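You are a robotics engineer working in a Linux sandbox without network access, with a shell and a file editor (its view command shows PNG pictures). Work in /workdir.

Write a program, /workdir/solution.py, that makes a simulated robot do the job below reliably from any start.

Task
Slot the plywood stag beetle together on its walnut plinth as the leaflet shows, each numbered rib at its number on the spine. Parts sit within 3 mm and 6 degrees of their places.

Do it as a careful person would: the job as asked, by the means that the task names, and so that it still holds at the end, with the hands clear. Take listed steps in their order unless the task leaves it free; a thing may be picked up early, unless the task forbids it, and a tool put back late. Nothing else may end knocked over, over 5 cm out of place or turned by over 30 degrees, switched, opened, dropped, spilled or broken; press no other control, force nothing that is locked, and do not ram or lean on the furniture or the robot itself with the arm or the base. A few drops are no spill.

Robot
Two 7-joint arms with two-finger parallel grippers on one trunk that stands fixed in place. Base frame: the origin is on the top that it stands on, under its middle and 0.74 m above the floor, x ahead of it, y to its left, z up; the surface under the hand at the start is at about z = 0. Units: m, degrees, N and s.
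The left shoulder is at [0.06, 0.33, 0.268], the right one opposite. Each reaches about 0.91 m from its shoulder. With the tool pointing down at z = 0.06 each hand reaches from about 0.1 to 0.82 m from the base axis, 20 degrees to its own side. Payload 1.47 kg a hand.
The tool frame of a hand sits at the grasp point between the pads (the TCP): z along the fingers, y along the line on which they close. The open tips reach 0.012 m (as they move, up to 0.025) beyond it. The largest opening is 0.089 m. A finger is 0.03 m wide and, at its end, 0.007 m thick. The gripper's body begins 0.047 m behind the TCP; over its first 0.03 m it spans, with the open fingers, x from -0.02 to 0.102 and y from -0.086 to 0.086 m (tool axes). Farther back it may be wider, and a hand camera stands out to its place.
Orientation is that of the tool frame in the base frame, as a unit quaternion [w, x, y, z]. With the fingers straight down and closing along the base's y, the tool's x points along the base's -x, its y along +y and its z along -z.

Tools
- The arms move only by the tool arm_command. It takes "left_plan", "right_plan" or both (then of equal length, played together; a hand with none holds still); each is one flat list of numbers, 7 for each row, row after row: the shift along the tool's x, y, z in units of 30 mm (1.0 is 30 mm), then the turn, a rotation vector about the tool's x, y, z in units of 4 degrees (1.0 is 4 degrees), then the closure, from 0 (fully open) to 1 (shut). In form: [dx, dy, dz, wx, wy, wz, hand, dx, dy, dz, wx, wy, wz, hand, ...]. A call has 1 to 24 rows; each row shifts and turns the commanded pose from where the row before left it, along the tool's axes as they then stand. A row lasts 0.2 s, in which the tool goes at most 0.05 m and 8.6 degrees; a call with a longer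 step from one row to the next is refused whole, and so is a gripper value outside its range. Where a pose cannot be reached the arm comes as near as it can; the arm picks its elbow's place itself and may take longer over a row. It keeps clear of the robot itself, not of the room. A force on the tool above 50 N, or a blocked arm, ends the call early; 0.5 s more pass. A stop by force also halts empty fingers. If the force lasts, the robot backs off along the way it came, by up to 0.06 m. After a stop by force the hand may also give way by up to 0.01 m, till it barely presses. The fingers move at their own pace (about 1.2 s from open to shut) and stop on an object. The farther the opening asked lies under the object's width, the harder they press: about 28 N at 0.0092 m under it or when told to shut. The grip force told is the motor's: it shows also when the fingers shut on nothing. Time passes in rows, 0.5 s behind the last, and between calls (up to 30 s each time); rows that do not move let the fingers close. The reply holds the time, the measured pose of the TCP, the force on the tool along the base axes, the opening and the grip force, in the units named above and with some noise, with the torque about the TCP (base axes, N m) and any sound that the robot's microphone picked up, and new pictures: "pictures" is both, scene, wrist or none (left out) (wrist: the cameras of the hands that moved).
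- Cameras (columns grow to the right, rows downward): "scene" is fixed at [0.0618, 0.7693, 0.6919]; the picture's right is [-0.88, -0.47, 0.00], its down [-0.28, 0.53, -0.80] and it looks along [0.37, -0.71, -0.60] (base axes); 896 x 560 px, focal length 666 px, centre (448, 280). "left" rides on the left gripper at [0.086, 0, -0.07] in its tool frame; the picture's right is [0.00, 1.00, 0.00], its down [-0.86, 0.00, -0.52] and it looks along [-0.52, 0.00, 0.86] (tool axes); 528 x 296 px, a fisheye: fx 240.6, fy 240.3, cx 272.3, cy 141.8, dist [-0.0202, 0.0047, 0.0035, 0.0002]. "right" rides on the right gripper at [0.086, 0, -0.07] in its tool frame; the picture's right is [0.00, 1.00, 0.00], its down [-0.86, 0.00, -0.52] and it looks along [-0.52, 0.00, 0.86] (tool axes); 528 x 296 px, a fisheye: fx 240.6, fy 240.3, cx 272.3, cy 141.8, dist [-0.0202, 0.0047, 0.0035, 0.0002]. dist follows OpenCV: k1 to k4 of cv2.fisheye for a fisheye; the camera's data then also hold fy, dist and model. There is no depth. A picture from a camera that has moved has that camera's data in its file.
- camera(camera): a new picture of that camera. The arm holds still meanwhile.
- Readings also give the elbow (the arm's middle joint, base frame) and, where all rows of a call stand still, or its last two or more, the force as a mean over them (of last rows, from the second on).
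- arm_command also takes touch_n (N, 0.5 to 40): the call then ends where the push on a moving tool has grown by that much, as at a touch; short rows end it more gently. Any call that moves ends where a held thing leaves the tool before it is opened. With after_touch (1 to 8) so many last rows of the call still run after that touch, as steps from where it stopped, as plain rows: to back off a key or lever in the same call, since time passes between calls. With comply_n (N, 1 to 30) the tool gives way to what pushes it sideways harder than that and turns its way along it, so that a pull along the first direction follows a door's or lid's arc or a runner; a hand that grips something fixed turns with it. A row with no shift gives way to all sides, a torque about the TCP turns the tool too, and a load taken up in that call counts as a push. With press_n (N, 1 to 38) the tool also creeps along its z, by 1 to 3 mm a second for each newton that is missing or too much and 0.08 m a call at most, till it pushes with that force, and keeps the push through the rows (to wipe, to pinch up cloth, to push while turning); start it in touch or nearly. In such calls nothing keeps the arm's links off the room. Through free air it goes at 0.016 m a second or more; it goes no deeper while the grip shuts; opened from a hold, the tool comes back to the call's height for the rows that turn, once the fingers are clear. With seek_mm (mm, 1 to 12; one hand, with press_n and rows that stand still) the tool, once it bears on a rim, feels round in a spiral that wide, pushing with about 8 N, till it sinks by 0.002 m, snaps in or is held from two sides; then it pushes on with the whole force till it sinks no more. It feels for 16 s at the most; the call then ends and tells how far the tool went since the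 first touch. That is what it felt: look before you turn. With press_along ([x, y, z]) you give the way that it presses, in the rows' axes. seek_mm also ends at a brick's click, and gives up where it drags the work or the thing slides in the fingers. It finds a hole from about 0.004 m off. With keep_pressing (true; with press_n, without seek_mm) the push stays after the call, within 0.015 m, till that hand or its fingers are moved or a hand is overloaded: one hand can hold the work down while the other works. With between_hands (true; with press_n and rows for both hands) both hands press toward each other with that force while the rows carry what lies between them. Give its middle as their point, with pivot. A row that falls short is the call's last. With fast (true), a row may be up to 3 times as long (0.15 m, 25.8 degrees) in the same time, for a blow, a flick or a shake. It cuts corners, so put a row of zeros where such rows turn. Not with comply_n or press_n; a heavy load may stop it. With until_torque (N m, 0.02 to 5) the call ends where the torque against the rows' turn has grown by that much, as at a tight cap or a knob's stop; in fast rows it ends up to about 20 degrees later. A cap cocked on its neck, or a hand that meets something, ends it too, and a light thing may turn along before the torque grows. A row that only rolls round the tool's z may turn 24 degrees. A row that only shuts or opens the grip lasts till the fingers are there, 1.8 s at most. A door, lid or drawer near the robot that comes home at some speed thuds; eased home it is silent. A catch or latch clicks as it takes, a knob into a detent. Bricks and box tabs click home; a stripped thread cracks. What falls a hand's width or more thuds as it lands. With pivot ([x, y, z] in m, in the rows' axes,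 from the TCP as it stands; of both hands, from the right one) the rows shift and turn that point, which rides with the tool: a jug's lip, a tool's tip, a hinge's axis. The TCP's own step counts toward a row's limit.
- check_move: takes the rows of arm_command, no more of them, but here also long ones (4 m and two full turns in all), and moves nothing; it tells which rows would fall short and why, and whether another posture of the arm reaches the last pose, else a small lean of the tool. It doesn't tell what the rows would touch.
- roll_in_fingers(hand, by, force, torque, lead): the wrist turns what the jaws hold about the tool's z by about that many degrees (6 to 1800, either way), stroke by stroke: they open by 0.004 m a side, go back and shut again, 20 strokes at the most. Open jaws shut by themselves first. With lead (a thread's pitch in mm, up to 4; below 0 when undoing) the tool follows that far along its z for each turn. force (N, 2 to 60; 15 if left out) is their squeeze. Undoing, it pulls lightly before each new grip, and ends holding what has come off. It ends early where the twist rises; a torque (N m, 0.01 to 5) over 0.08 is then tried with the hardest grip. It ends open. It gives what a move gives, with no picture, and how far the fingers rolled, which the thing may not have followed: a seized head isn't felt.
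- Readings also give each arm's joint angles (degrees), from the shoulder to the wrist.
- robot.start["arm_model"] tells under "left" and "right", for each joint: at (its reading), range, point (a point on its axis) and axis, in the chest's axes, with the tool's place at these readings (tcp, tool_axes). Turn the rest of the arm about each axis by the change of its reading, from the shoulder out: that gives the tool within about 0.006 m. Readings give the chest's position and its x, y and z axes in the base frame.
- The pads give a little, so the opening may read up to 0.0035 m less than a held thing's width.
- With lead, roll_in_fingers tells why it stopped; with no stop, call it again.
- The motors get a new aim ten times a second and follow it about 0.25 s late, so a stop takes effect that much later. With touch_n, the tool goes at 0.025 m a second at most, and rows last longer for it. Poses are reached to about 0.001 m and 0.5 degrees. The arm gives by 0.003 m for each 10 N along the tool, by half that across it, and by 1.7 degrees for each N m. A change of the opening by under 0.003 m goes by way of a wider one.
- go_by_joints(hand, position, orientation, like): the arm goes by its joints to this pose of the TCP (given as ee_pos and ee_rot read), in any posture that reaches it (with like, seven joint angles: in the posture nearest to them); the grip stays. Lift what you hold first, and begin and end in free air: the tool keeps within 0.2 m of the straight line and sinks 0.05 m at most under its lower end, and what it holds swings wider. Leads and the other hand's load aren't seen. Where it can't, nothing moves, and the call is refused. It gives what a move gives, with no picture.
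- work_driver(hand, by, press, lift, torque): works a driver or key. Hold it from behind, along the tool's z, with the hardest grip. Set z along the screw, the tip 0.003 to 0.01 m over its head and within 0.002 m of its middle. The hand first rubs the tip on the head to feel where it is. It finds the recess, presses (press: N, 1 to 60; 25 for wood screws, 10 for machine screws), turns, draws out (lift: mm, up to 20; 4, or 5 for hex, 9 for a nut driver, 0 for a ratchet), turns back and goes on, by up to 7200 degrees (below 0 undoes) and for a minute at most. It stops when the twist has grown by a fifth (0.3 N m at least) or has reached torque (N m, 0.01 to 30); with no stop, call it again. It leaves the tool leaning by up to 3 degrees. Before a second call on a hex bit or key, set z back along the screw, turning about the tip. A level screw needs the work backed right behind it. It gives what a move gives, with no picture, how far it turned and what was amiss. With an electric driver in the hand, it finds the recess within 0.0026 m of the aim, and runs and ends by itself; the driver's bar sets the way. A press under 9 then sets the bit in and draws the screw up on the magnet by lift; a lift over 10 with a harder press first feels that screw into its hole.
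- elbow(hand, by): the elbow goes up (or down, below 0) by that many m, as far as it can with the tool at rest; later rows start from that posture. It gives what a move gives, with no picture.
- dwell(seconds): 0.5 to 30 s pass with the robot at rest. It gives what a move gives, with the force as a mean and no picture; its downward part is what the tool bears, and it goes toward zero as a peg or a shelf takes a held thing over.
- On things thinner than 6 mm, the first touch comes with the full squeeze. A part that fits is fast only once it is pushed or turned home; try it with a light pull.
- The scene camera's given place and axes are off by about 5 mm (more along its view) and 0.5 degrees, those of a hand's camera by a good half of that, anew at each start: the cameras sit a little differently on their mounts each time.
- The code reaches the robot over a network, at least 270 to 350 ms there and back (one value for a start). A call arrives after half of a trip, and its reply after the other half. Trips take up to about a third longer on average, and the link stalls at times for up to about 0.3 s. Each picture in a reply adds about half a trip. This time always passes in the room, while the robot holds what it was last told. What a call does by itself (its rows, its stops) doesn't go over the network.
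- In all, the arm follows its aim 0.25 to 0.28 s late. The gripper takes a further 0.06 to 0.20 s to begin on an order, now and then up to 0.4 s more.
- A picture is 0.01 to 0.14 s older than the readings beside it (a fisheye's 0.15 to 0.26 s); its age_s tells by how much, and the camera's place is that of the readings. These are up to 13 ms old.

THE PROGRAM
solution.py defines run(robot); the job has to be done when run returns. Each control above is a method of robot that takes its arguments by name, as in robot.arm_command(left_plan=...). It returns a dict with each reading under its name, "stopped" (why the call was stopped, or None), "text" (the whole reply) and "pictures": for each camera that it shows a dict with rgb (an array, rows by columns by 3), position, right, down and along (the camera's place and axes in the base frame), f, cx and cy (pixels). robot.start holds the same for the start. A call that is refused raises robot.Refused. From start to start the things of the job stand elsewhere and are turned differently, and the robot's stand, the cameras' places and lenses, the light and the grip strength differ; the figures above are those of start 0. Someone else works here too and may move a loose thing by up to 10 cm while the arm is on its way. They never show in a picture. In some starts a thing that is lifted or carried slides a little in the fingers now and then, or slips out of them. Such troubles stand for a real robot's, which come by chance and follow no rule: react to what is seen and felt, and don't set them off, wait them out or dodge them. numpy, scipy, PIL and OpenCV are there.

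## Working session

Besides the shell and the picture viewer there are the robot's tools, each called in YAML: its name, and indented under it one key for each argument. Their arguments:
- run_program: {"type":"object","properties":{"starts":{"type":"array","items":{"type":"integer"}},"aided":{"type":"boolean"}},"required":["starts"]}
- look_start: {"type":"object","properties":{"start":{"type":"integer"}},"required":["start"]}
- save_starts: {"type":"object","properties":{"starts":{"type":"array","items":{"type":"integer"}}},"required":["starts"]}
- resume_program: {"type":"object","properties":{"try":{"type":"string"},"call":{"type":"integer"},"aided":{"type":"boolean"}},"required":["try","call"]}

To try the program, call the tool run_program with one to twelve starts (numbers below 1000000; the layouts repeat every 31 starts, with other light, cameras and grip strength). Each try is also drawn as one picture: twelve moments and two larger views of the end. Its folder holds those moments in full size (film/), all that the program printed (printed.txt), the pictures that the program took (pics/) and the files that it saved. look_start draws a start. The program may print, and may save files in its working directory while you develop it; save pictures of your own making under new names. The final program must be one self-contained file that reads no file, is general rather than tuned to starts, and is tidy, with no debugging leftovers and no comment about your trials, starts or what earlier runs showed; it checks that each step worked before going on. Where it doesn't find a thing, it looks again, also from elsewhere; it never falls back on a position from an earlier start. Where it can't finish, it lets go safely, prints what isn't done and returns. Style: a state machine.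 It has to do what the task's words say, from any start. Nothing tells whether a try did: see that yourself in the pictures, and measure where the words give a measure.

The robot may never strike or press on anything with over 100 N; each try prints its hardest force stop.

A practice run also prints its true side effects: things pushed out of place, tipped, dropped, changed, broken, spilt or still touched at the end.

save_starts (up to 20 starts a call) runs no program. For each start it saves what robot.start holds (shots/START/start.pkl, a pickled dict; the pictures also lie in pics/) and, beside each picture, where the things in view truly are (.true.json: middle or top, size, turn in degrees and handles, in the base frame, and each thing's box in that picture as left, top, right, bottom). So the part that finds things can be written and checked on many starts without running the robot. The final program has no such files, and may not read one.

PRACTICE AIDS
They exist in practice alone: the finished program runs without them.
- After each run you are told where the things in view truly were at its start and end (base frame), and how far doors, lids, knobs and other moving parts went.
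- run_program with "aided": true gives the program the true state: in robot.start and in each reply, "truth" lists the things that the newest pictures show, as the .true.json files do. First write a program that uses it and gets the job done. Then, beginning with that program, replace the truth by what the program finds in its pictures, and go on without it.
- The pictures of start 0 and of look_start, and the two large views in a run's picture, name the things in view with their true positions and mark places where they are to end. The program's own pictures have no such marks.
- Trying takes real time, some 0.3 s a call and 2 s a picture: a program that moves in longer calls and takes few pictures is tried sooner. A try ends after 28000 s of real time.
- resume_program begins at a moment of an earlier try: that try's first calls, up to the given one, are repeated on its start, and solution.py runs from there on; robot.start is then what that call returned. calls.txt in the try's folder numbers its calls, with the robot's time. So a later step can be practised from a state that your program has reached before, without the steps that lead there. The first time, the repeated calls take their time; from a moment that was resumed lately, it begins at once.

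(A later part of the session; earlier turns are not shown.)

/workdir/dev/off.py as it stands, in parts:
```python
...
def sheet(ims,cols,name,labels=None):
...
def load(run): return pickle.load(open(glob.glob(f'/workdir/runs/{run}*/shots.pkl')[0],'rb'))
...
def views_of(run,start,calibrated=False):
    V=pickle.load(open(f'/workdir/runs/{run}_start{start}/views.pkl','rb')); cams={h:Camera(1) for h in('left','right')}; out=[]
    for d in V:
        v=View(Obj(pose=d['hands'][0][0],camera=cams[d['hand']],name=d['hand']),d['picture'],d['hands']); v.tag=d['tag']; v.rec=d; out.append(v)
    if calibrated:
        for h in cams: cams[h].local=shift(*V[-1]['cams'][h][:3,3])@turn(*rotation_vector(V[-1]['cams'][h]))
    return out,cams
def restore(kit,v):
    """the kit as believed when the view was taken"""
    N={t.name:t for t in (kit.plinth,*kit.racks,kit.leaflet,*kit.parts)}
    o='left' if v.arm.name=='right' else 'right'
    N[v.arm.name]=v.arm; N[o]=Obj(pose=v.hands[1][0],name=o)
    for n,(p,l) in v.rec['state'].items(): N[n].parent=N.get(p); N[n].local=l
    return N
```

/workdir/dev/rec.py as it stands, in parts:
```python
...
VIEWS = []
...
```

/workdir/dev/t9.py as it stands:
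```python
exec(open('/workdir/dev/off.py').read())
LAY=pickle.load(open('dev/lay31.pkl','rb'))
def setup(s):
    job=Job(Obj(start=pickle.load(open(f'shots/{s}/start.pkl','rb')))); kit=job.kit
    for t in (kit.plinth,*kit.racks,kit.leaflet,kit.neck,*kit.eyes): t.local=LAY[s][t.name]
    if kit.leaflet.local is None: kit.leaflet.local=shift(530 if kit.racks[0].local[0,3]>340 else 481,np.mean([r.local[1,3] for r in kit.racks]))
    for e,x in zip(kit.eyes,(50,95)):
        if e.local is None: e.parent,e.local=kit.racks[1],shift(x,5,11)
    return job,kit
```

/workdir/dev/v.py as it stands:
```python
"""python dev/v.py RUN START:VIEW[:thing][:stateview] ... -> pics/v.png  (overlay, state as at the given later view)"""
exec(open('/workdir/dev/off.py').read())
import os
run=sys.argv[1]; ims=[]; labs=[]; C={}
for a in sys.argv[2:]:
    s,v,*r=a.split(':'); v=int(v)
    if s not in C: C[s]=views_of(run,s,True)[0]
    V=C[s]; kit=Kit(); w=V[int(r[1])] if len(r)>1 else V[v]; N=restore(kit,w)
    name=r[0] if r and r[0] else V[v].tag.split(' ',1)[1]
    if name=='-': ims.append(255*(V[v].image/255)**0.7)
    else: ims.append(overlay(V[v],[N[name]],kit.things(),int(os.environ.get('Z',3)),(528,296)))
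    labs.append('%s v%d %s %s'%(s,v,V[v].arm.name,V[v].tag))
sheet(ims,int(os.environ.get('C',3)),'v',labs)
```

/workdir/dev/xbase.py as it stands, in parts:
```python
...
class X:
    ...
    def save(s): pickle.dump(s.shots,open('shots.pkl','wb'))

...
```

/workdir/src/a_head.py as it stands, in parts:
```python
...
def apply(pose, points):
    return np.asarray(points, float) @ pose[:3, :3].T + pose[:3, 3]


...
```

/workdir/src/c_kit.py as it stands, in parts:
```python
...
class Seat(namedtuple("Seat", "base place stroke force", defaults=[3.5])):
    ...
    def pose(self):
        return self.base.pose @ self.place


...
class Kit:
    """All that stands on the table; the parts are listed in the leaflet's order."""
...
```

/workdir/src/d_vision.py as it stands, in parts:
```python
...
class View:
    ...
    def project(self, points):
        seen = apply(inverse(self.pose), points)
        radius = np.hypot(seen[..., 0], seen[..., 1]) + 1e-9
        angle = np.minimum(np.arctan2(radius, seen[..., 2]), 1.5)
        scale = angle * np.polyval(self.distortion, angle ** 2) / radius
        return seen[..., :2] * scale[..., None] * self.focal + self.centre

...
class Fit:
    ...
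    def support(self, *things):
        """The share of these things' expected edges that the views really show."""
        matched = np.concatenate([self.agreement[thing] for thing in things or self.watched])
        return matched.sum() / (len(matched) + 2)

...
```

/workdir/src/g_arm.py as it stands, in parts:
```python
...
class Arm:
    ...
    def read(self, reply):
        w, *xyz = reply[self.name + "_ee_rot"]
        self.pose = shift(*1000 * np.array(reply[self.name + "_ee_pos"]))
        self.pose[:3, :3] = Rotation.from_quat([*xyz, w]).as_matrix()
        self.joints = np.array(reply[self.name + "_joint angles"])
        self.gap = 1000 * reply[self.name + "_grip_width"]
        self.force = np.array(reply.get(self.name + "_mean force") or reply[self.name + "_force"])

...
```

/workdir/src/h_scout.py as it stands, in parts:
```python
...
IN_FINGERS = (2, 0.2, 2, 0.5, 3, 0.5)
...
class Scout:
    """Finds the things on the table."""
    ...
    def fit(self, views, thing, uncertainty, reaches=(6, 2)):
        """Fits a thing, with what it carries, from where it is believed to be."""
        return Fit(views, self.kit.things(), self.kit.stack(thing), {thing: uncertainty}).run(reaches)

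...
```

View /workdir/pics/v.png

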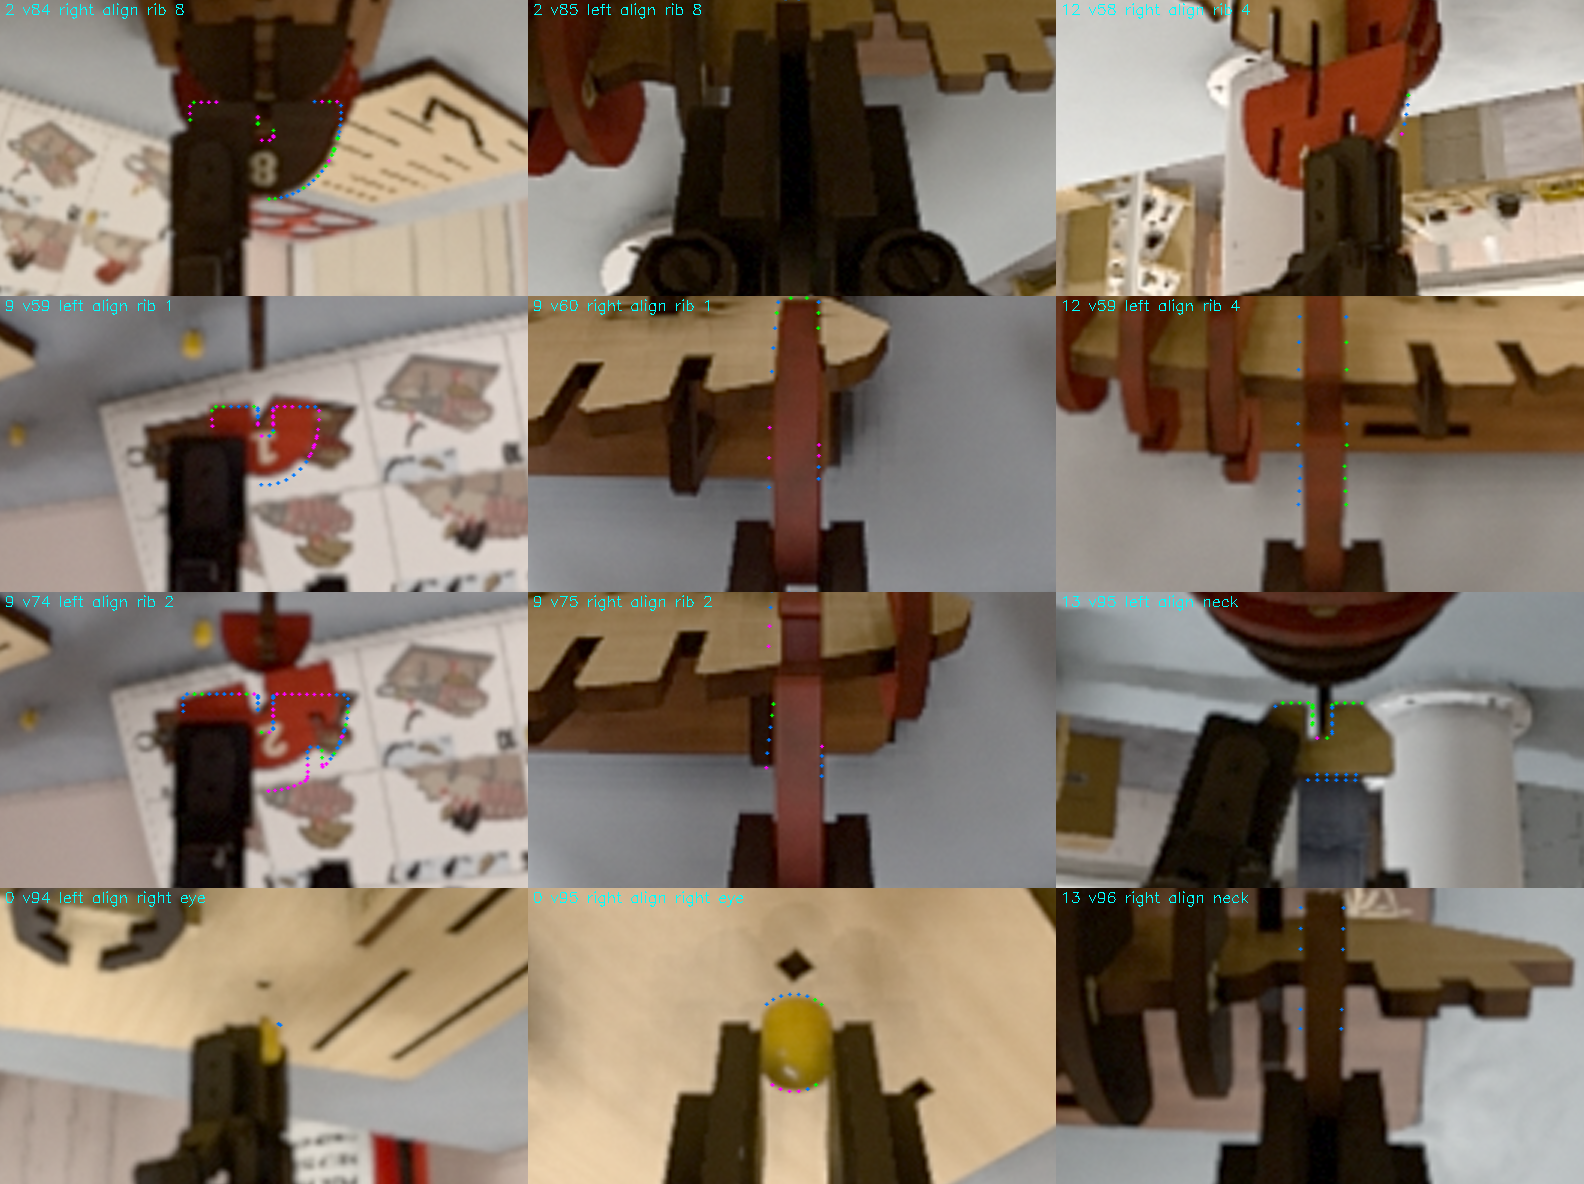

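```bash
cd /workdir && for s in 11 2 4 9; do echo "-- $s"; grep -E "settle v[0-9]+ (left eye|right eye|neck) [23] |^== (survey|recover)" runs/019_start$s/log.txt | tr -s ' ' | sed 's/ settle //; s/\] \[.*//' | awk '$0 ~ /==/ || $0 !~ / 0\.[0-3]/' | head -22 | tr '\n' ';'; echo; done; python dev/v.py 019 11:0:- 11:1:- 11:2:- 11:3:- 11:4:- 11:5:-; python - <<'EOF'
from PIL import Image
a=Image.open('/workdir/pics/v.png'); b=Image.open('/workdir/runs/019_start11/film.png').crop((0,600,640,1000))
o=Image.new('RGB',(a.width,a.height+400)); o.paste(a,(0,0)); o.paste(b,(0,a.height)); o.save('/workdir/pics/v.png')
EOF
```

```text
-- 11
== survey ;v13 right eye 2 0.78 38 [402.4 86.3 0. ;v13 right eye 2 0.52 -9 [205.2 77.9 0. ;v15 right eye 2 0.50 -9 [-118.1 125.1 0. ;v15 right eye 2 0.52 -12 [206.9 73.4 0. ;v15 right eye 2 0.76 28 [399.6 86.4 0. ;v17 left eye 2 0.57 -2 [205.9 77.7 0. ;== recover ;== survey ;v25 left eye 2 0.40 -26 [206.3 75.2 0. ;== recover ;== survey ;v33 left eye 2 0.51 -11 [206.8 75.1 0. ;== recover ;== survey ;v41 left eye 2 0.49 -14 [206.1 75.1 0. ;== recover ;== survey ;v49 left eye 2 0.59 1 [206.7 77.8 0. ;== recover ;== survey ;v57 left eye 2 0.57 -2 [205.8 75. 0. ;
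-- 2
== survey ;v13 right eye 2 0.93 53 [439.9 48.4 0. ;v13 right eye 2 0.46 -14 [-99.8 100.6 0. ;v15 left eye 2 0.77 32 [ 502.4 -127.4 0. ;== recover ;== survey ;v23 left eye 2 0.94 29 [ 502. -128.7 0. ;v25 neck 2 0.78 54 [170.1 579.3 0. ;== recover narrow leg arch;== recover title plate;== recover title plate;== recover title plate;== recover title plate;== recover title plate;== recover title plate;== recover title plate;== recover title plate;== recover title plate;== recover title plate;
-- 4
== survey ;v13 right eye 2 0.83 38 [ 384.8 -609.4 0. ;v13 right eye 2 0.85 43 [ 316.6 -224.5 0. ;v13 right eye 2 0.57 -2 [ 317.8 -231.3 0. ;v15 left eye 2 0.81 36 [ 317.5 -229.8 0. ;v17 neck 2 0.50 -26 [521.8 232.1 0. ;v19 neck 2 0.81 19 [ -60.3 -422.3 0. ;v19 neck 2 0.68 10 [ -45. -211. 0.;v23 neck 2 0.75 48 [521.9 232.3 0. ;== recover ;== survey ;v31 neck 2 0.60 2 [521.5 231.7 0. ;== recover rib 3;v116 left eye 2 0.81 12 [ 412.6 -130.9 111.8;v118 left eye 2 0.60 3 [ 407.5 -133.9 113.3;
-- 9
== survey ;v13 right eye 2 0.83 51 [ 466.8 -218.8 0. ;v13 right eye 2 0.69 18 [ 536.9 -431.7 0. ;v15 left eye 2 0.94 55 [ 466.8 -218.8 0. ;v15 left eye 2 0.64 8 [ -84.3 -115.1 0. ;v15 left eye 2 0.63 7 [-75.1 -81.3 0. ;v17 neck 2 0.56 -8 [183.7 119.2 0. ;v17 neck 2 0.69 12 [-17.2 687.5 0. ;v19 neck 2 0.86 57 [187.1 119.2 0. ;v21 neck 2 0.95 76 [267.8 486.7 0. ;v21 neck 2 0.93 71 [261.5 510.2 0. ;== recover ;== survey ;v31 neck 2 0.53 -9 [ -25.8 -769.3 0. ;v31 neck 2 0.47 -26 [ 550.1 -334.3 0. ;v33 neck 2 0.81 22 [ 32. 567.8 0. ;v33 neck 2 0.66 20 [184.4 119.2 0. ;== recover narrow leg arch;== recover rib 1;== recover head;== recover head;== recover head;
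```

View /workdir/pics/v.png

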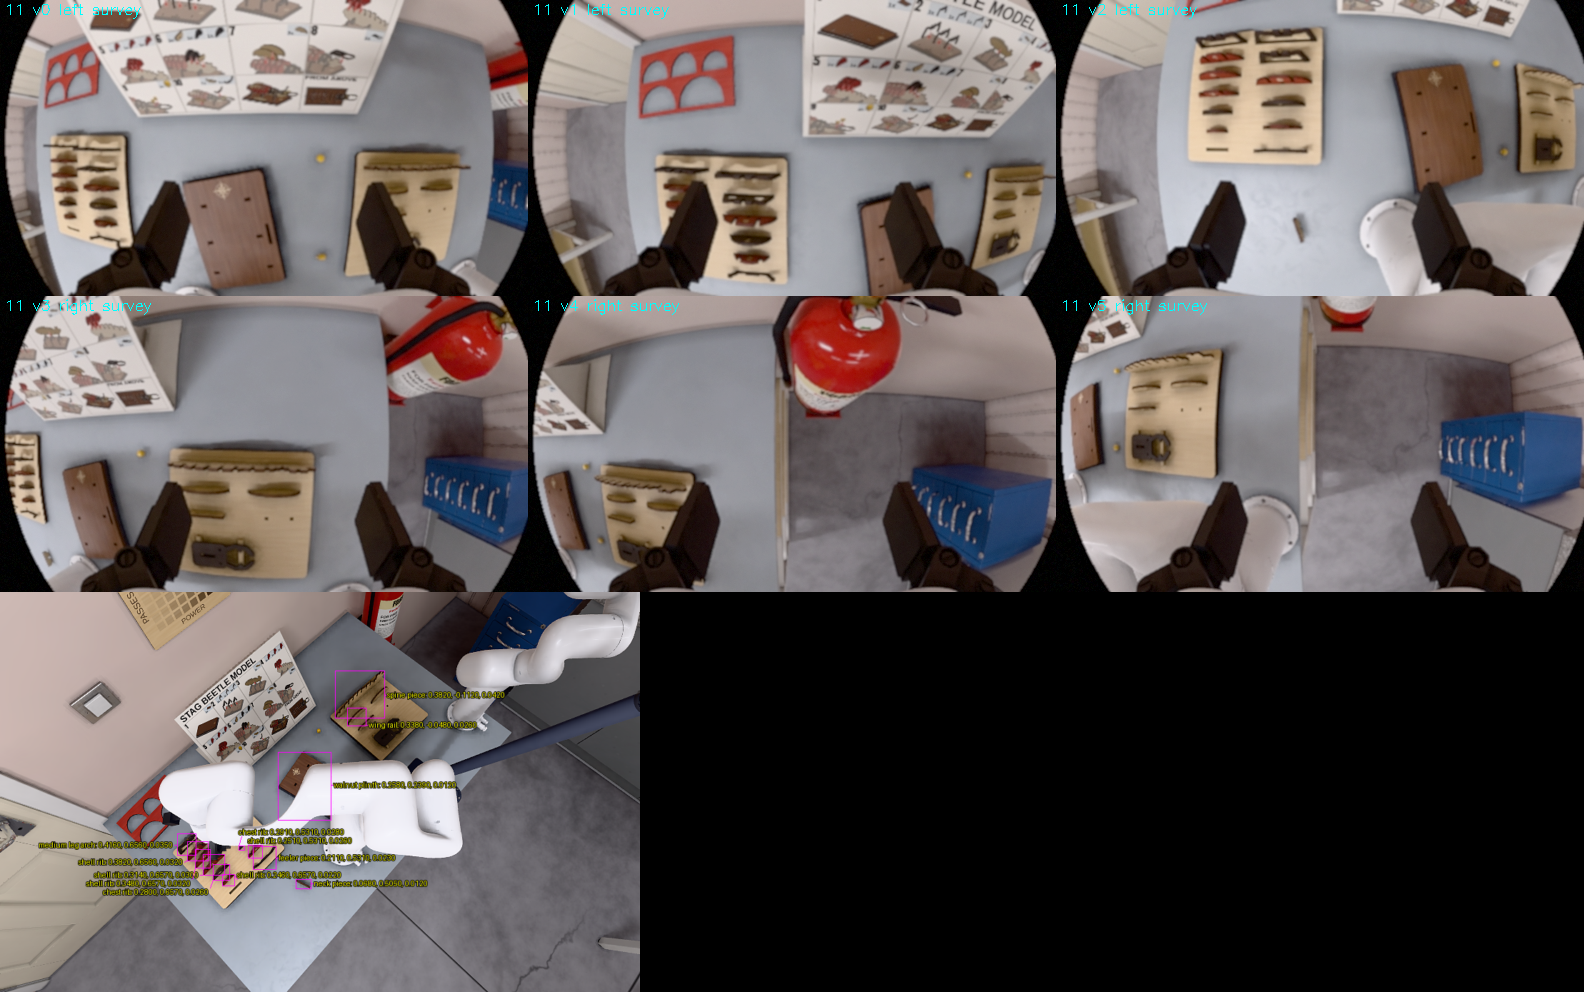

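```bash
cd /workdir && cat > dev/z.py <<'EOF'
"""python dev/z.py RUN START:VIEW:x,y,z ... zoom on a point -> pics/v.png"""
exec(open('/workdir/dev/off.py').read())
import os
run=sys.argv[1]; ims=[]; labs=[]; C={}; R=int(os.environ.get('R',26))
for a in sys.argv[2:]:
    s,vs,p=a.split(':'); p=np.array(eval(p),float)
    if s not in C: C[s]=views_of(run,s,True)[0]
    for v in map(int,vs.split(',')):
        w=C[s][v]; c=w.project(p); im=cv2.getRectSubPix(w.image,(2*R,2*R),tuple(map(float,c)))
        ims.append(cv2.resize(255*(im/255)**0.8,(196,196),interpolation=cv2.INTER_CUBIC)); labs.append('%s v%d'%(s,v))
sheet(ims,8,'v',labs)
EOF
python - <<'EOF'
import pickle
V=pickle.load(open('/workdir/runs/019_start9/views.pkl','rb'))
print([(k,v['tag']) for k,v in enumerate(V) if 'approach left eye' in v['tag']])
EOF
awk '/^== approach left eye/,/^== survey/' runs/019_start9/log.txt | tr -s ' ' | cut -c1-220 | head -14
python dev/z.py 019 11:12,13:402,86,10 11:14,15,22,23:206,75,8 2:14,15,22,23:502,-128,10 9:12,13:537,-432,10 9:14,15:467,-219,10 4:14,15:317,-230,10 4:16,17,22,23:522,232,12 9:16,17,32,33:184,119,12
```

```text
[(136, 'approach left eye'), (137, 'approach left eye'), (162, 'approach left eye'), (163, 'approach left eye'), (180, 'approach left eye'), (181, 'approach left eye')]
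== approach left eye
 #606 t=1352 l r1 at [214.7 113.2 245.3] err [0.2 0.1 0.1] F [0.2 0. 0.1] gap 27.0 
 #607 t=1356 r go at [ 257.5 -528.4 330.2] err [-0.5 -0.4 0.2] F [ 0.2 0.3 -0.4] gap 61.5 [-44. -39. -1. 134. -1. 85. 1.]
 #608 t=1361 l go at [ 467.3 -219.3 93.1] err [ 0.5 -0.5 0.2] F [0.4 0.2 1. ] gap 27.0 [ 52. 52. 3. 62. -2. 66. -135.]
 #609 t=1362 l r1 {'pictures': 'wrist'} at [ 467.2 -219.1 93.1] err [ 0.4 -0.3 0.2] F [-0.4 -0.2 0.2] gap 27.0 
 fit v136 0.78 | left eye [ 0.8 -0.3 0. 0. 0. 0. ] | left eye 21/25
== grip left eye
 #610 t=1366 l r13 {'touch_n': 4} at [ 467.1 -219.4 33.3] err [-0.4 -0.2 0.4] F [ 0.2 -0.2 0.2] gap 27.0 
 #611 t=1367 l r1 at [ 467.1 -219.1 32.8] err [-0.4 0.1 -0.1] F [-0.1 0. 0.1] gap 0.0 
 #612 t=1369 l r1 at [ 467.1 -219.1 32.8] err [-0.4 0.1 -0.1] F [-0. 0. -0.2] gap 26.7 
 #613 t=1371 l r8 at [ 467.7 -219.9 92.8] err [ 0.2 -0.7 -0.1] F [ 0.2 -0.2 -0.9] gap 26.7 
== recover left eye
== choose left eye
== approach left eye
```

View /workdir/pics/v.png

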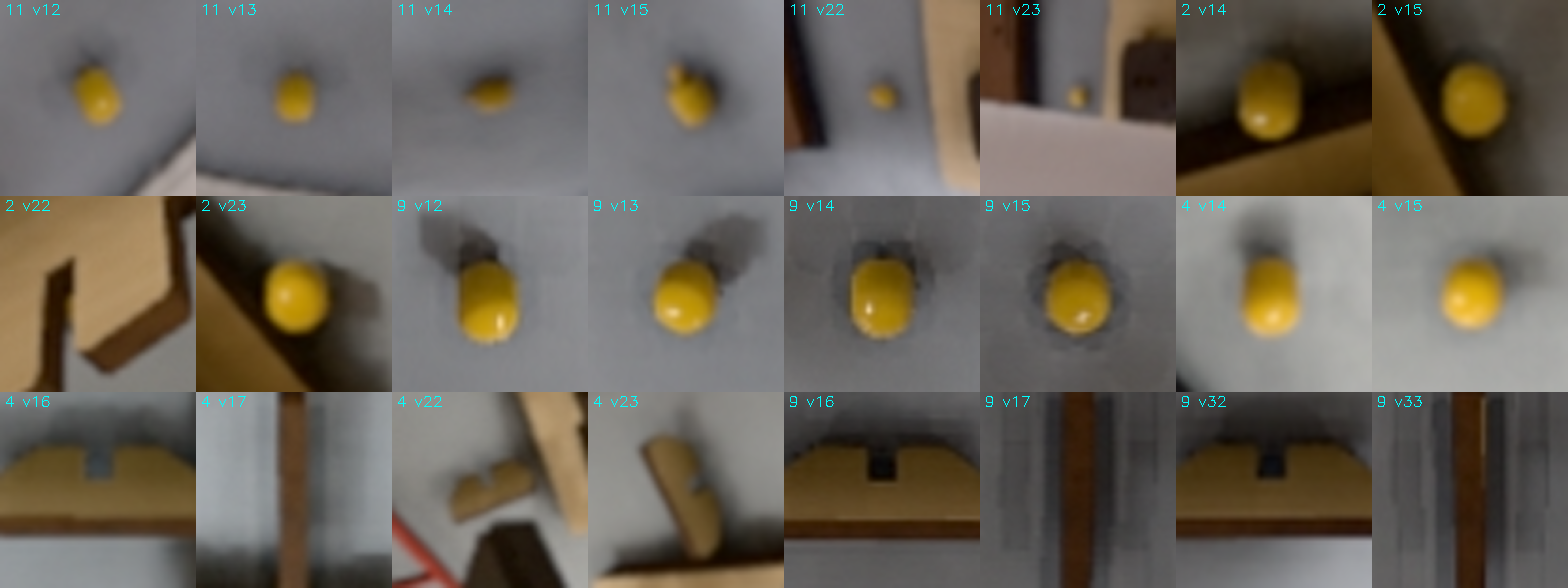

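```bash
cd /workdir && awk '/^== approach left eye/{p=1} p' runs/019_start9/log.txt | grep -A4 -E "^== grip|settle v.* 2 0.[6-9]|fit .* left eye" | grep -v " go " | tr -s ' ' | cut -c1-130 | sed -n '8,50p'; python dev/v.py 019 9:136:- 9:137:- 9:162:- 9:163:- 9:180:- 9:181:-
```

```text
 fit v137 0.00 | left eye [-0. 0. 0. 0. 0. 0.] | left eye 0/25
== recover left eye
== survey left eye
 #617 t=1382 l r1 {'pictures': 'wrist'} at [392.4 169.8 321.9] err [-0.1 -0.2 0.4] F [-0.2 0.1 0.1] gap 26.7 
--
 settle v145 left eye 2 0.67 12 [ -77.8 -198. 0. ] [ -0. -0. -105.]
 settle v145 left eye 2 0.43 -18 [ -74.7 -164.1 0. ] [ 0. 0. 75.]
== recover left eye
== survey left eye
--
 settle v161 left eye 2 0.60 2 [ 470. -162.5 0. ] [ 0. 0. -45.]
== choose left eye
== approach left eye
--
 fit v162 0.56 | left eye [-0.7 1.8 0. 0. 0. 0. ] | left eye 15/25
== grip left eye
 #671 t=1526 l r13 {'touch_n': 4} at [ 471.9 -163. 33.2] err [0.1 0. 0.3] F [ 0.8 0.7 -0.1] gap 26.7 
 #672 t=1528 l r1 at [ 472.8 -164. 37. ] err [ 1. -1. 4.1] F [0. 0.1 2.7] gap 0.1 
 #673 t=1530 l r1 at [ 472.7 -163.9 37. ] err [ 0.9 -0.9 4.1] F [-0.1 -0. 0.1] gap 26.7 
 #674 t=1532 l r8 at [ 472.3 -163.3 94.2] err [ 0.5 -0.3 1.3] F [ 0.1 0.6 -0.1] gap 26.7 
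--
 fit v163 0.22 | left eye [-3.8 1.3 0. 0. 0. 0. ] | left eye 6/25
== recover left eye
== survey left eye
 #678 t=1545 l r1 {'pictures': 'wrist'} at [302.7 59.5 321.6] err [ 0.2 -0.5 0.1] F [ 0.4 -0.3 -0.2] gap 26.7 
--
 settle v179 left eye 2 0.62 6 [ 470.1 -165.9 0. ] [ 0. 0. 180.]
 settle v179 left eye 2 0.41 -20 [ -55.4 -169.1 0. ] [ -0. -0. -165.]
== choose left eye
== approach left eye
--
 fit v180 0.56 | left eye [-3.1 -0.2 0. 0. 0. -0. ] | left eye 15/25
== grip left eye
 #715 t=1651 l r13 {'touch_n': 4} at [ 472.2 -161.9 33.1] err [1.8 0.9 0.2] F [-0.3 -0.6 0.1] gap 26.7 
 #716 t=1652 l r1 at [ 472.4 -162.5 36.6] err [0. 0. 0.] F [-0.1 0.4 1.5] gap 0.1 stopped in row 1 (left hand): the held thing lef
 #717 t=1654 l r1 at [ 473.2 -162.8 37.3] err [ 0.8 -0.3 0.7] F [0.3 0.5 2.2] gap 27.4 
 #718 t=1657 l r8 at [ 470.3 -163.8 92.2] err [-0.1 -1. -0.7] F [-0.9 0.9 -0.8] gap 26.7 
--
 fit v181 0.00 | left eye [-0. 0. 0. 0. 0. -0.] | left eye 0/25
== recover left eye
== survey left eye
 #722 t=1663 l r1 {'pictures': 'wrist'} at [302.4 59.7 321.7] err [-0.1 -0.3 0.2] F [-0.2 -0. 0.2] gap 26.7 
```

View /workdir/pics/v.png

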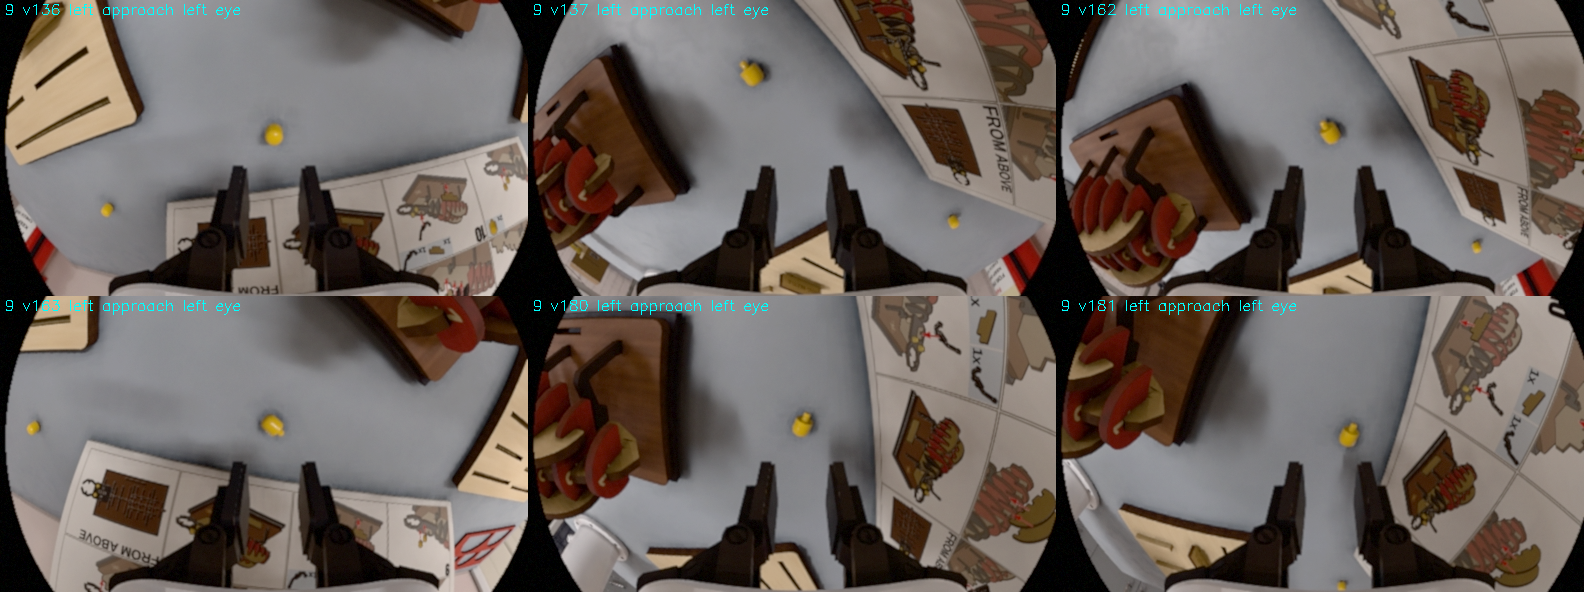

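```bash
cd /workdir
grep -B4 -m2 "^== recover" runs/019_start13/log.txt | tr -s ' ' | cut -c1-150; python dev/v.py 019 4:16:neck:40 4:17:neck:40 9:16:neck:40 9:17:neck:40 "2:14:left eye:30" "2:15:left eye:30"; for s in 0 1 2 3 4 5 8 9 10 12 13; do grep -E "fit .*\| plinth [0-9]+/[0-9]+$" runs/019_start$s/log.txt | awk -v s=$s '{split($NF,a,"/"); if (a[1]<0.8*a[2]) printf "%s:%s %s; ", s,$2,$NF}'; grep -E "fit .*\| rack.* [0-9]+/[0-9]+$" runs/019_start$s/log.txt | grep -v plinth | awk -v s=$s '{split($NF,a,"/"); if (a[1]<0.8*a[2]) printf "R%s:%s %s; ", s,$2,$NF}'; done
```

```text
 #292 t=716 l go at [367.7 -87.5 206.3] err [1. 0.4 0.1] F [-0.1 -0.2 -0.9] gap 12.8 [36. 24. 1. 94. 36. 85. 52.]
 #293 t=718 l r1 {'pictures': 'wrist'} at [366.4 -88.2 206.2] err [-0.3 -0.3 0. ] F [0.1 0. 0.1] gap 12.8 
 #294 t=719 r r1 {'pictures': 'wrist'} at [ 258.8 -108.8 139.3] err [ 0.5 -0.6 -0.8] F [-0.2 0. -0. ] gap 5.9 
 fit v80 0.68 | plinth [1. 0.5 0. 0. 0. 0.3] | plinth 66/124
== recover neck
--
 #312 t=774 l go at [365.4 -88.5 206. ] err [-0.8 -0.2 -0.3] F [ 0.5 -0.4 -1.6] gap 12.8 [37. 24. 1. 95. 36. 85. 52.]
 #313 t=775 l r1 {'pictures': 'wrist'} at [366. -88.3 206.9] err [-0.2 0. 0.6] F [-0. 0.2 -0. ] gap 12.8 
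 #314 t=776 r r1 {'pictures': 'wrist'} at [ 258.1 -109.8 139.6] err [-0. -1.2 -0.5] F [ 0.2 -0. -0.3] gap 5.9 
 fit v88 0.69 | plinth [0.8 0.2 0. 0. 0. 0.2] | plinth 66/122
== recover neck
2:v70 197/256; 2:v75 199/260; 2:v85 190/288; 2:v87 198/294; 2:v114 123/177; 2:v119 97/128; R2:v128 72/113; R2:v136 96/137; 3:v95 71/90; 3:v100 70/91; 3:v110 185/250; 3:v112 187/251; 5:v116 189/255; 5:v118 189/254; 8:v112 186/249; 9:v127 172/217; 9:v129 172/216; 9:v131 163/204; 12:v126 198/252; 13:v80 66/124; 13:v88 66/122; 13:v96 81/129; 
```

View /workdir/pics/v.png

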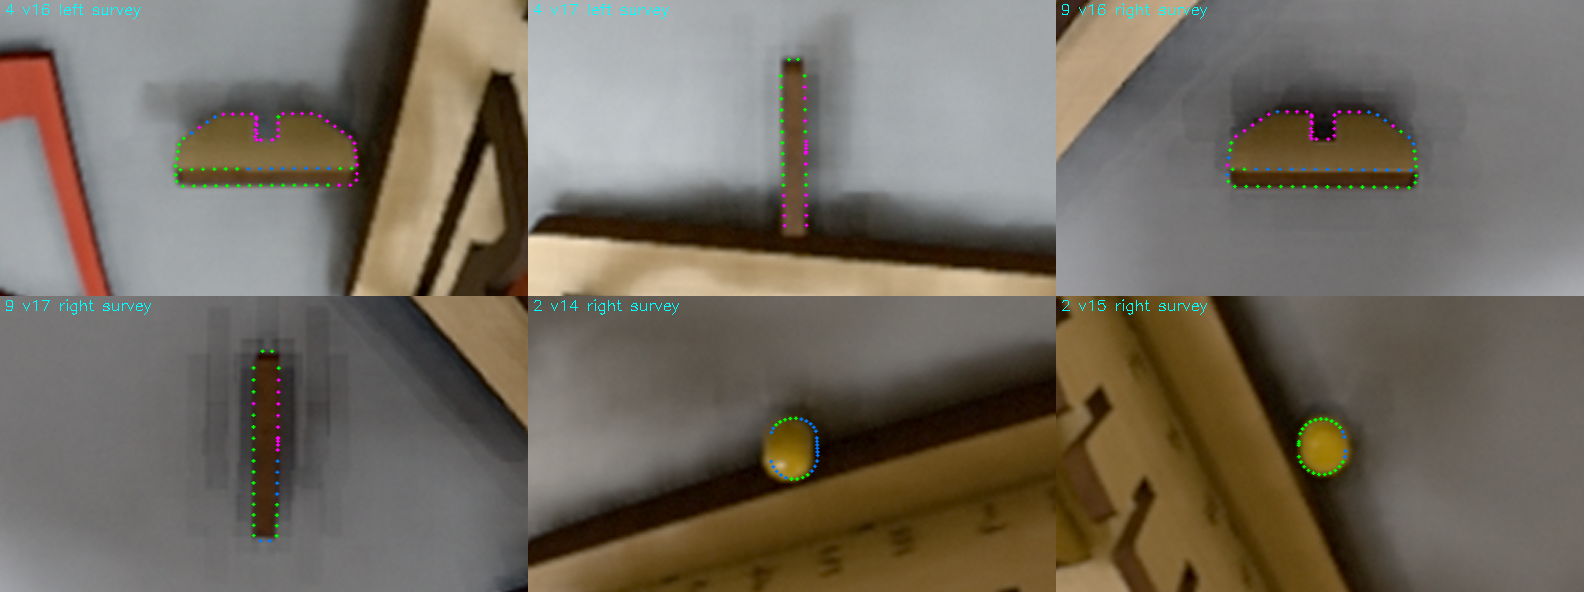

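```bash
cd /workdir && cat > dev/b1.py <<'EOF'
"""held-part benchmark against truth"""
exec(open('/workdir/dev/off.py').read())
import os
def cases(run,starts):
    out=[]
    for s in starts:
        V,cams=views_of(run,s,True); k=0
        while k<len(V):
            if V[k].tag.startswith('align'):
                name=V[k].tag[6:]; own=V[k].rec['state'][name][0]==V[k].arm.name; n=1 if own else 2
                first=not V[k-1].tag.startswith('align')
                if first: local=V[k].rec['state'][name][1]
                out.append((s,k,name,V[k:k+n],local,first,V[min(k+n,len(V)-1)])); k+=n
            else: k+=1
    return out
def prep(c):
    s,k,name,vs,local,first,nxt=c
    N=restore(KIT,vs[-1]); p=N[name]; p.local=local
    for t in (KIT.plinth,*KIT.racks,KIT.spine):
        if t is not p: t.local=nxt.rec['state'][t.name][1]
    return p,vs
def err(p,vs):
    T=[1000*np.array(t['middle']) for t in vs[-1].rec['truth'] or [] if 'middle' in t]
    c=p.centre; d=min((c-t for t in T),key=np.linalg.norm,default=np.full(3,99.))
    return d@p.pose[:3,:3]
KIT=Kit()
EOF
cat > /tmp/q.py <<'EOF'
exec(open('/workdir/dev/b1.py').read())
C=cases('019',[9,12,13]); print(C[0][3][-1].rec['truth'][1])
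sc=Scout(KIT,[])
for c in C:
    p,vs=prep(c); e0=err(p,vs); f=sc.fit(vs,p,IN_FINGERS,(8,3,2)); print(c[0],c[1],p.name[:12],e0.round(1),'%.2f'%f.support(),len(f.agreement[p]),err(p,vs).round(1))
EOF
python /tmp/q.py | tr -s ' ' | paste - -
```

```text
{'name': 'wide leg arch', 'centre': [0.336, -0.115, 0.06], 'size': [0.114, 0.006, 0.059], 'yaw': -113.0, 'tilt': 0, 'foot_top_z': [0.03, 0.09]}	9 35 wide leg arc [-130. 51.5 99.2] 0.97 171 [-130.2 50.2 99.6]
9 37 wide leg arc [129.8 -51.7 99.4] 0.99 163 [130. -51.3 99.3]	9 42 medium leg a [130.4 -51.6 98.7] 0.96 134 [131. -51. 98.2]
9 47 narrow leg a [-130. 50.9 99.6] 0.97 113 [-130.3 49.7 99.8]	9 49 narrow leg a [130.4 -51.1 98.9] 0.96 112 [131.1 -50.4 98.3]
9 54 spine [ -51.4 -130.2 99.1] 0.81 382 [ -51.3 -131. 98.1]	9 59 rib 1 [130.3 -50.9 99.2] 0.47 71 [127.7 -50.6 102.7]
9 61 rib 1 [146.4 -52. 72.7] 0.57 59 [143.4 -51.9 78.3]	9 63 rib 1 [-127.5 52.5 101.9] 0.44 73 [-126.7 52.2 103.1]
9 65 rib 1 [ 78.1 -99.7 115.6] 0.88 58 [ 76.3 -99.6 116.9]	9 67 rib 1 [-115.1 99.7 78.8] 0.94 61 [-118.3 99.5 74.2]
9 69 rib 1 [135.1 -52.6 91.6] 0.73 58 [131.2 -52.4 97.2]	9 74 rib 2 [130. -52.1 98.9] 0.35 105 [126.8 -52. 103. ]
9 76 rib 2 [152.5 -52. 58.7] 0.30 94 [150.8 -51.5 63.2]	9 81 rib 3 [-130.8 51.2 98.3] 0.77 110 [-130.9 50.5 98.6]
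9 86 rib 4 [-130. 52.8 98.6] 0.87 125 [-130. 52.6 98.7]	9 91 rib 5 [-130.1 51.8 99. ] 0.75 131 [-130.5 51.6 98.6]
9 96 rib 6 [-130.2 52.3 98.6] 0.77 76 [-130.8 52. 98. ]	9 101 rib 7 [-130.2 51.3 99.1] 0.75 90 [-129.8 50.8 99.9]
9 106 rib 8 [-130.2 51.1 99.2] 0.84 65 [-129.8 50.8 99.9]	9 111 neck [-130.2 51.4 99.1] 0.84 36 [-134. 50.6 94.3]
9 116 left wing ra [ -51.3 -130.3 99. ] 0.66 118 [ -55.5 -130.3 96.7]	9 121 right wing r [ -52. -130.2 98.7] 0.63 92 [ -50.5 -130.2 99.5]
9 126 head [ -51.7 -131. 97.8] 0.81 276 [ -51.4 -131.2 97.7]	9 128 head [ -51.6 -131. 97.8] 0.87 284 [ -51.1 -131.3 97.8]
9 130 head [ -51.6 -130.6 98.3] 0.71 280 [ -50.4 -130.6 99. ]	9 132 head [ -51.8 -130.9 97.9] 0.86 283 [ -50.9 -131.2 98. ]
12 19 wide leg arc [ 65.5 -123.3 99.5] 0.98 104 [ 65.8 -123.4 99.2]	12 24 medium leg a [ 65.7 -123.2 99.5] 0.98 131 [ 65.3 -123.4 99.6]
12 29 narrow leg a [ 66.4 -123. 99.3] 0.97 119 [ 66.9 -123.2 98.8]	12 31 narrow leg a [-65.9 123.3 99.3] 0.96 123 [-65.2 123.1 100. ]
12 33 narrow leg a [-65.9 124.3 98. ] 0.98 135 [-65.1 124. 98.9]	12 38 spine [124.1 65.5 98.6] 0.91 309 [124.1 66.1 98.2]
12 43 rib 1 [ 65.4 -123.4 99.4] 0.83 51 [ 66.1 -123.4 99. ]	12 48 rib 2 [ 66. -123.1 99.5] 0.93 74 [ 67.4 -123. 98.7]
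12 53 rib 3 [ 65.7 -123.4 99.3] 0.90 66 [ 67. -123.5 98.3]	12 58 rib 4 [-65.8 123.5 99.1] 0.50 44 [-64.1 123.6 100.1]
12 60 rib 4 [-81.4 123.9 86.2] 0.43 44 [-80. 124. 87.3]	12 62 rib 4 [-82. 124. 85.5] 0.37 44 [-82.4 123.9 85.3]
12 64 rib 4 [-76.7 124.5 89.5] 0.45 45 [-77.2 124.4 89.2]	12 66 rib 4 [-76.2 124. 90.6] 0.50 44 [-76.6 124. 90.3]
12 71 rib 5 [-66.1 123.7 98.6] 0.79 56 [-66.5 123.7 98.3]	12 76 rib 6 [-66. 123.5 98.9] 0.86 42 [-65.9 123.4 99.2]
12 81 rib 7 [ 66.2 -123.5 98.8] 0.91 63 [ 66.3 -123.4 98.8]	12 86 rib 8 [-65.6 123.6 99.2] 0.92 86 [-61.4 123.3 102.1]
12 91 neck [-65.1 123.6 99.5] 0.82 37 [-61.3 123.6 101.8]	12 96 left wing ra [123.3 65.8 99.3] 0.92 117 [123.4 65.9 99.2]
12 101 right wing r [123.8 65. 99.3] 0.83 117 [122.9 65. 100.3]	12 106 head [124.4 64.8 98.6] 0.93 382 [124.9 64.9 97.9]
12 111 left eye [136.3 -30. 99.6] 0.80 8 [136.4 -30. 99.5]	12 116 right eye [ -5.5 -140. 98.9] 0.89 16 [ -4.7 -140. 98.9]
12 121 title plate [123.3 66. 99.2] 0.95 138 [122.2 65.6 100.9]	12 123 title plate [123.8 66.1 98.5] 0.96 137 [122.9 66.2 99.6]
12 125 title plate [123.9 66.1 98.5] 0.96 139 [123.1 67. 98.8]	12 130 feeler [ 64.8 -123.5 99.8] 0.78 110 [ 64.9 -123.3 100. ]
13 19 wide leg arc [ 47.8 -131.5 99.2] 0.96 111 [ 49.1 -131.8 98.1]	13 24 medium leg a [ 48.4 -131.1 99.3] 0.99 147 [ 49.5 -131.2 98.7]
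13 29 narrow leg a [ 48.6 -131.2 99.1] 0.95 135 [ 50.2 -131.4 98.1]	13 34 spine [-131.2 -48.3 99.3] 0.57 470 [-132.4 -49.7 97. ]
13 39 rib 1 [ 47.8 -131.6 98.9] 0.81 45 [ 47.3 -131.4 99.5]	13 44 rib 2 [ 47.9 -131.8 98.6] 0.91 102 [ 48.1 -131.8 98.6]
13 49 rib 3 [-48. 131.9 98.5] 0.84 126 [-47.5 131.9 98.7]	13 54 rib 4 [-47.5 131.6 99.1] 0.86 98 [-49.3 130.8 99.4]
13 59 rib 5 [ 48.6 -131.8 98.4] 0.82 106 [ 50. -131.1 98.6]	13 64 rib 6 [-48.9 131.3 98.8] 0.90 84 [-50.2 131.2 98.3]
13 69 rib 7 [-48.5 131.3 99.1] 0.94 76 [-50.3 131. 98.6]	13 74 rib 8 [ 47.8 -132. 98.5] 0.85 87 [ 49.5 -131.6 98.2]
13 79 neck [ 47.8 -131.6 99.1] 0.73 54 [ 47.4 -131.6 99.1]	13 87 neck [ 47.9 -131.5 99.1] 0.67 53 [ 48.8 -131.5 98.6]
13 95 neck [ 47.9 -131.4 99.2] 0.63 57 [ 48.1 -131.4 99. ]	
```

```bash
cd /workdir && python - <<'EOF'
s=open('/workdir/dev/b1.py').read()
i=s.index('def err'); j=s.index('KIT=')
s=s[:i]+'''def err(p,vs):
    """x,y,z error in the part's frame, believed tilt, true tilt"""
    P=apply(p.pose,p.points); T=[t for t in vs[-1].rec['truth'] or [] if abs(1000*max(t['size'])-np.ptp(p.points,axis=0).max())<4]
    t=min(T,key=lambda t:np.linalg.norm(p.centre-1000*np.array(t['centre'])),default=None)
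    if t is None or np.linalg.norm(p.centre-1000*np.array(t['centre']))>28: return np.full(5,np.nan)
    return np.r_[(p.centre-1000*np.array(t['centre']))@p.pose[:3,:3],np.degrees(np.arccos(min(1,p.pose[2,2]))),t['tilt']]
'''+s[j:]
open('/workdir/dev/b1.py','w').write(s)
EOF
cat > /tmp/q.py <<'EOF'
exec(open('/workdir/dev/b1.py').read())
C=cases('019',[0,1,2,3,4,5,8,9,10,12,13]); sc=Scout(KIT,[]); E={}
for c in C:
    p,vs=prep(c); e0=err(p,vs); b=p.centre; f=sc.fit(vs,p,IN_FINGERS,(8,3,2)); e=err(p,vs)
    if c[5] and (np.abs(e0[:3]).max()>2.2 or e0[4]>2 or np.abs(e[:3]).max()>1.8 or f.support()<0.6 or math.dist(b,p.centre)>2.5): print(c[0],c[1],p.name[:12],e0.round(1),'%.2f'%f.support(),len(f.agreement[p]),e.round(1),((p.centre-b)@p.pose[:3,:3]).round(1))
    elif c[5]: E.setdefault(p.name,[]).append(np.r_[e0[:3],e[:3],(p.centre-b)@p.pose[:3,:3]])
for n,e in E.items(): print(n,np.nanmean(e,0).round(1),np.nanstd(e,0).round(1))
EOF
python /tmp/q.py 2>/dev/null | tr -s ' ' | sed 's/nan //g'
```

```text
0 94 right eye [nan] 0.50 14 [nan] [0.5 0. 0.3]
2 84 rib 8 [ 0.4 0.1 -0.4 0.3 0. ] 0.53 49 [-0.5 0.1 -0.7 0.9 0. ] [-0.9 0. -0.3]
4 115 left eye [nan] 0.47 13 [nan] [ 0.2 -0. 0.2]
5 106 right eye [nan] 0.56 14 [nan] [0.3 0. 0.2]
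9 35 wide leg arc [0.7 0.1 6.6 0.1 0. ] 0.97 171 [-1.3 0.1 -0.1 0.3 0. ] [-2. 0. -6.7]
9 59 rib 1 [ 0.1 -0.1 3.3 0.1 4. ] 0.47 71 [-0.8 -0.2 0.8 1.6 4. ] [-0.8 -0.1 -2.5]
9 74 rib 2 [-0.1 0.3 8.4 0.4 16. ] 0.35 105 [-2.9 0.2 7.5 2. 16. ] [-2.6 -0. -0.9]
9 116 left wing ra [ 1.2 -0.6 2.2 0.3 4. ] 0.66 118 [ 0.3 -0.6 0.7 2.8 4. ] [-0.8 -0. -1.6]
10 76 rib 8 [-0. -0.4 3.5 0.1 7. ] 0.77 29 [-1.1 -0.4 -0.2 2. 7. ] [-1. 0. -3.7]
12 58 rib 4 [-2.1 -0.7 15.8 0.2 6. ] 0.50 44 [-0.7 -0.7 15.9 0.7 6. ] [ 1.2 -0. -0. ]
12 86 rib 8 [ 0.2 -0. 1.7 0.1 4. ] 0.92 86 [0.4 0. 0.1 2.5 4. ] [ 0.1 0.1 -1.6]
12 91 neck [-0.6 -0.2 2.9 0.3 3. ] 0.82 37 [-0.1 -0.2 -0.4 2.1 3. ] [ 0.4 -0. -3.3]
13 34 spine [0.6 0.6 0.1 0.1 0. ] 0.57 470 [0. 0.7 0.2 0.8 0. ] [-0.5 0.1 0.1]
13 95 neck [-0.9 0.1 0.2 0.2 0. ] 0.63 57 [ 0.1 0.2 -1.9 0.1 0. ] [ 1. 0.1 -2. ]
wide leg arch [ 0.2 0.1 -0.1 0.2 0.1 -0.2 -0. 0. -0.1] [0.3 0.3 0.2 0.3 0.3 0.3 0.4 0. 0.3]
medium leg arch [ 0.1 0.1 -0.1 -0. 0.1 -0.1 -0.2 0. -0.1] [0.4 0.3 0.3 0.4 0.3 0.5 0.4 0. 0.3]
narrow leg arch [ 0.1 0.2 0. 0.2 0.2 -0.1 0.1 0. -0.1] [0.4 0.2 0.3 0.4 0.2 0.4 0.5 0. 0.3]
spine [ 0.3 0. -0.1 -0.2 0. 0.1 -0.5 0. 0.2] [0.4 0.3 0.4 0.4 0.3 0.6 0.4 0.1 0.4]
rib 1 [-0.2 -0. 0. -0.1 -0. 0.2 0.1 0. 0.2] [0.5 0.2 0.4 0.6 0.3 0.7 0.4 0.1 0.6]
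rib 2 [ 0.1 -0. -0.2 0. 0. 0.1 -0.1 0.1 0.3] [0.3 0.3 0.3 0.6 0.3 0.4 0.3 0.1 0.3]
rib 3 [-0.2 0.1 -0.1 -0.3 0. 0.2 -0. -0.1 0.4] [0.6 0.3 0.4 0.5 0.3 0.5 0.5 0.1 0.3]
rib 4 [ 0.1 -0.1 -0. 0.2 -0.1 0.3 0.1 -0. 0.3] [0.3 0.2 0.3 0.3 0.1 0.5 0.4 0.1 0.3]
rib 5 [ 0.1 -0.1 -0. 0.3 -0.1 0.1 0.3 -0. 0.1] [0.4 0.4 0.3 0.5 0.5 0.4 0.4 0.1 0.4]
rib 6 [ 0. 0. 0.2 0.1 0. 0.3 0.1 -0. 0.1] [0.4 0.3 0.3 0.4 0.3 0.4 0.4 0.1 0.2]
rib 7 [ 0.1 0.1 -0.1 0.1 0. 0.1 -0. -0. 0.2] [0.4 0.3 0.4 0.6 0.3 0.6 0.4 0.1 0.5]
rib 8 [ 0.2 -0.1 -0.1 -0.1 -0.1 0. -0.2 -0. 0.1] [0.5 0.4 0.3 0.6 0.5 0.3 0.5 0.1 0.3]
neck [-0. 0. -0.1 -0.4 0.1 -0.2 -0.4 0. -0.1] [0.6 0.2 0.3 0.8 0.2 0.6 0.5 0.1 0.5]
left wing rail [-0.1 -0.2 -0.2 -0.1 -0.2 -0.2 -0. -0. -0. ] [0.4 0.3 0.3 0.3 0.3 0.4 0.3 0. 0.3]
right wing rail [ -0.1 -0. 0.2] [0.6 0. 0.3]
head [0.1 0.1 0.1] [0.2 0.1 0.3]
left eye [0.3 0. 0.1] [0.2 0. 0.2]
right eye [ 0.3 0. -0. ] [0.2 0. 0.1]
title plate [ -0. 0.7 -0.2] [0. 0.5 0.3]
feeler [ 0.2 0.1 0. 0. 0.1 0.4 -0.2 0. 0.3] [0.3 0.3 0.2 0.4 0.3 0.6 0.5 0.1 0.4]
```

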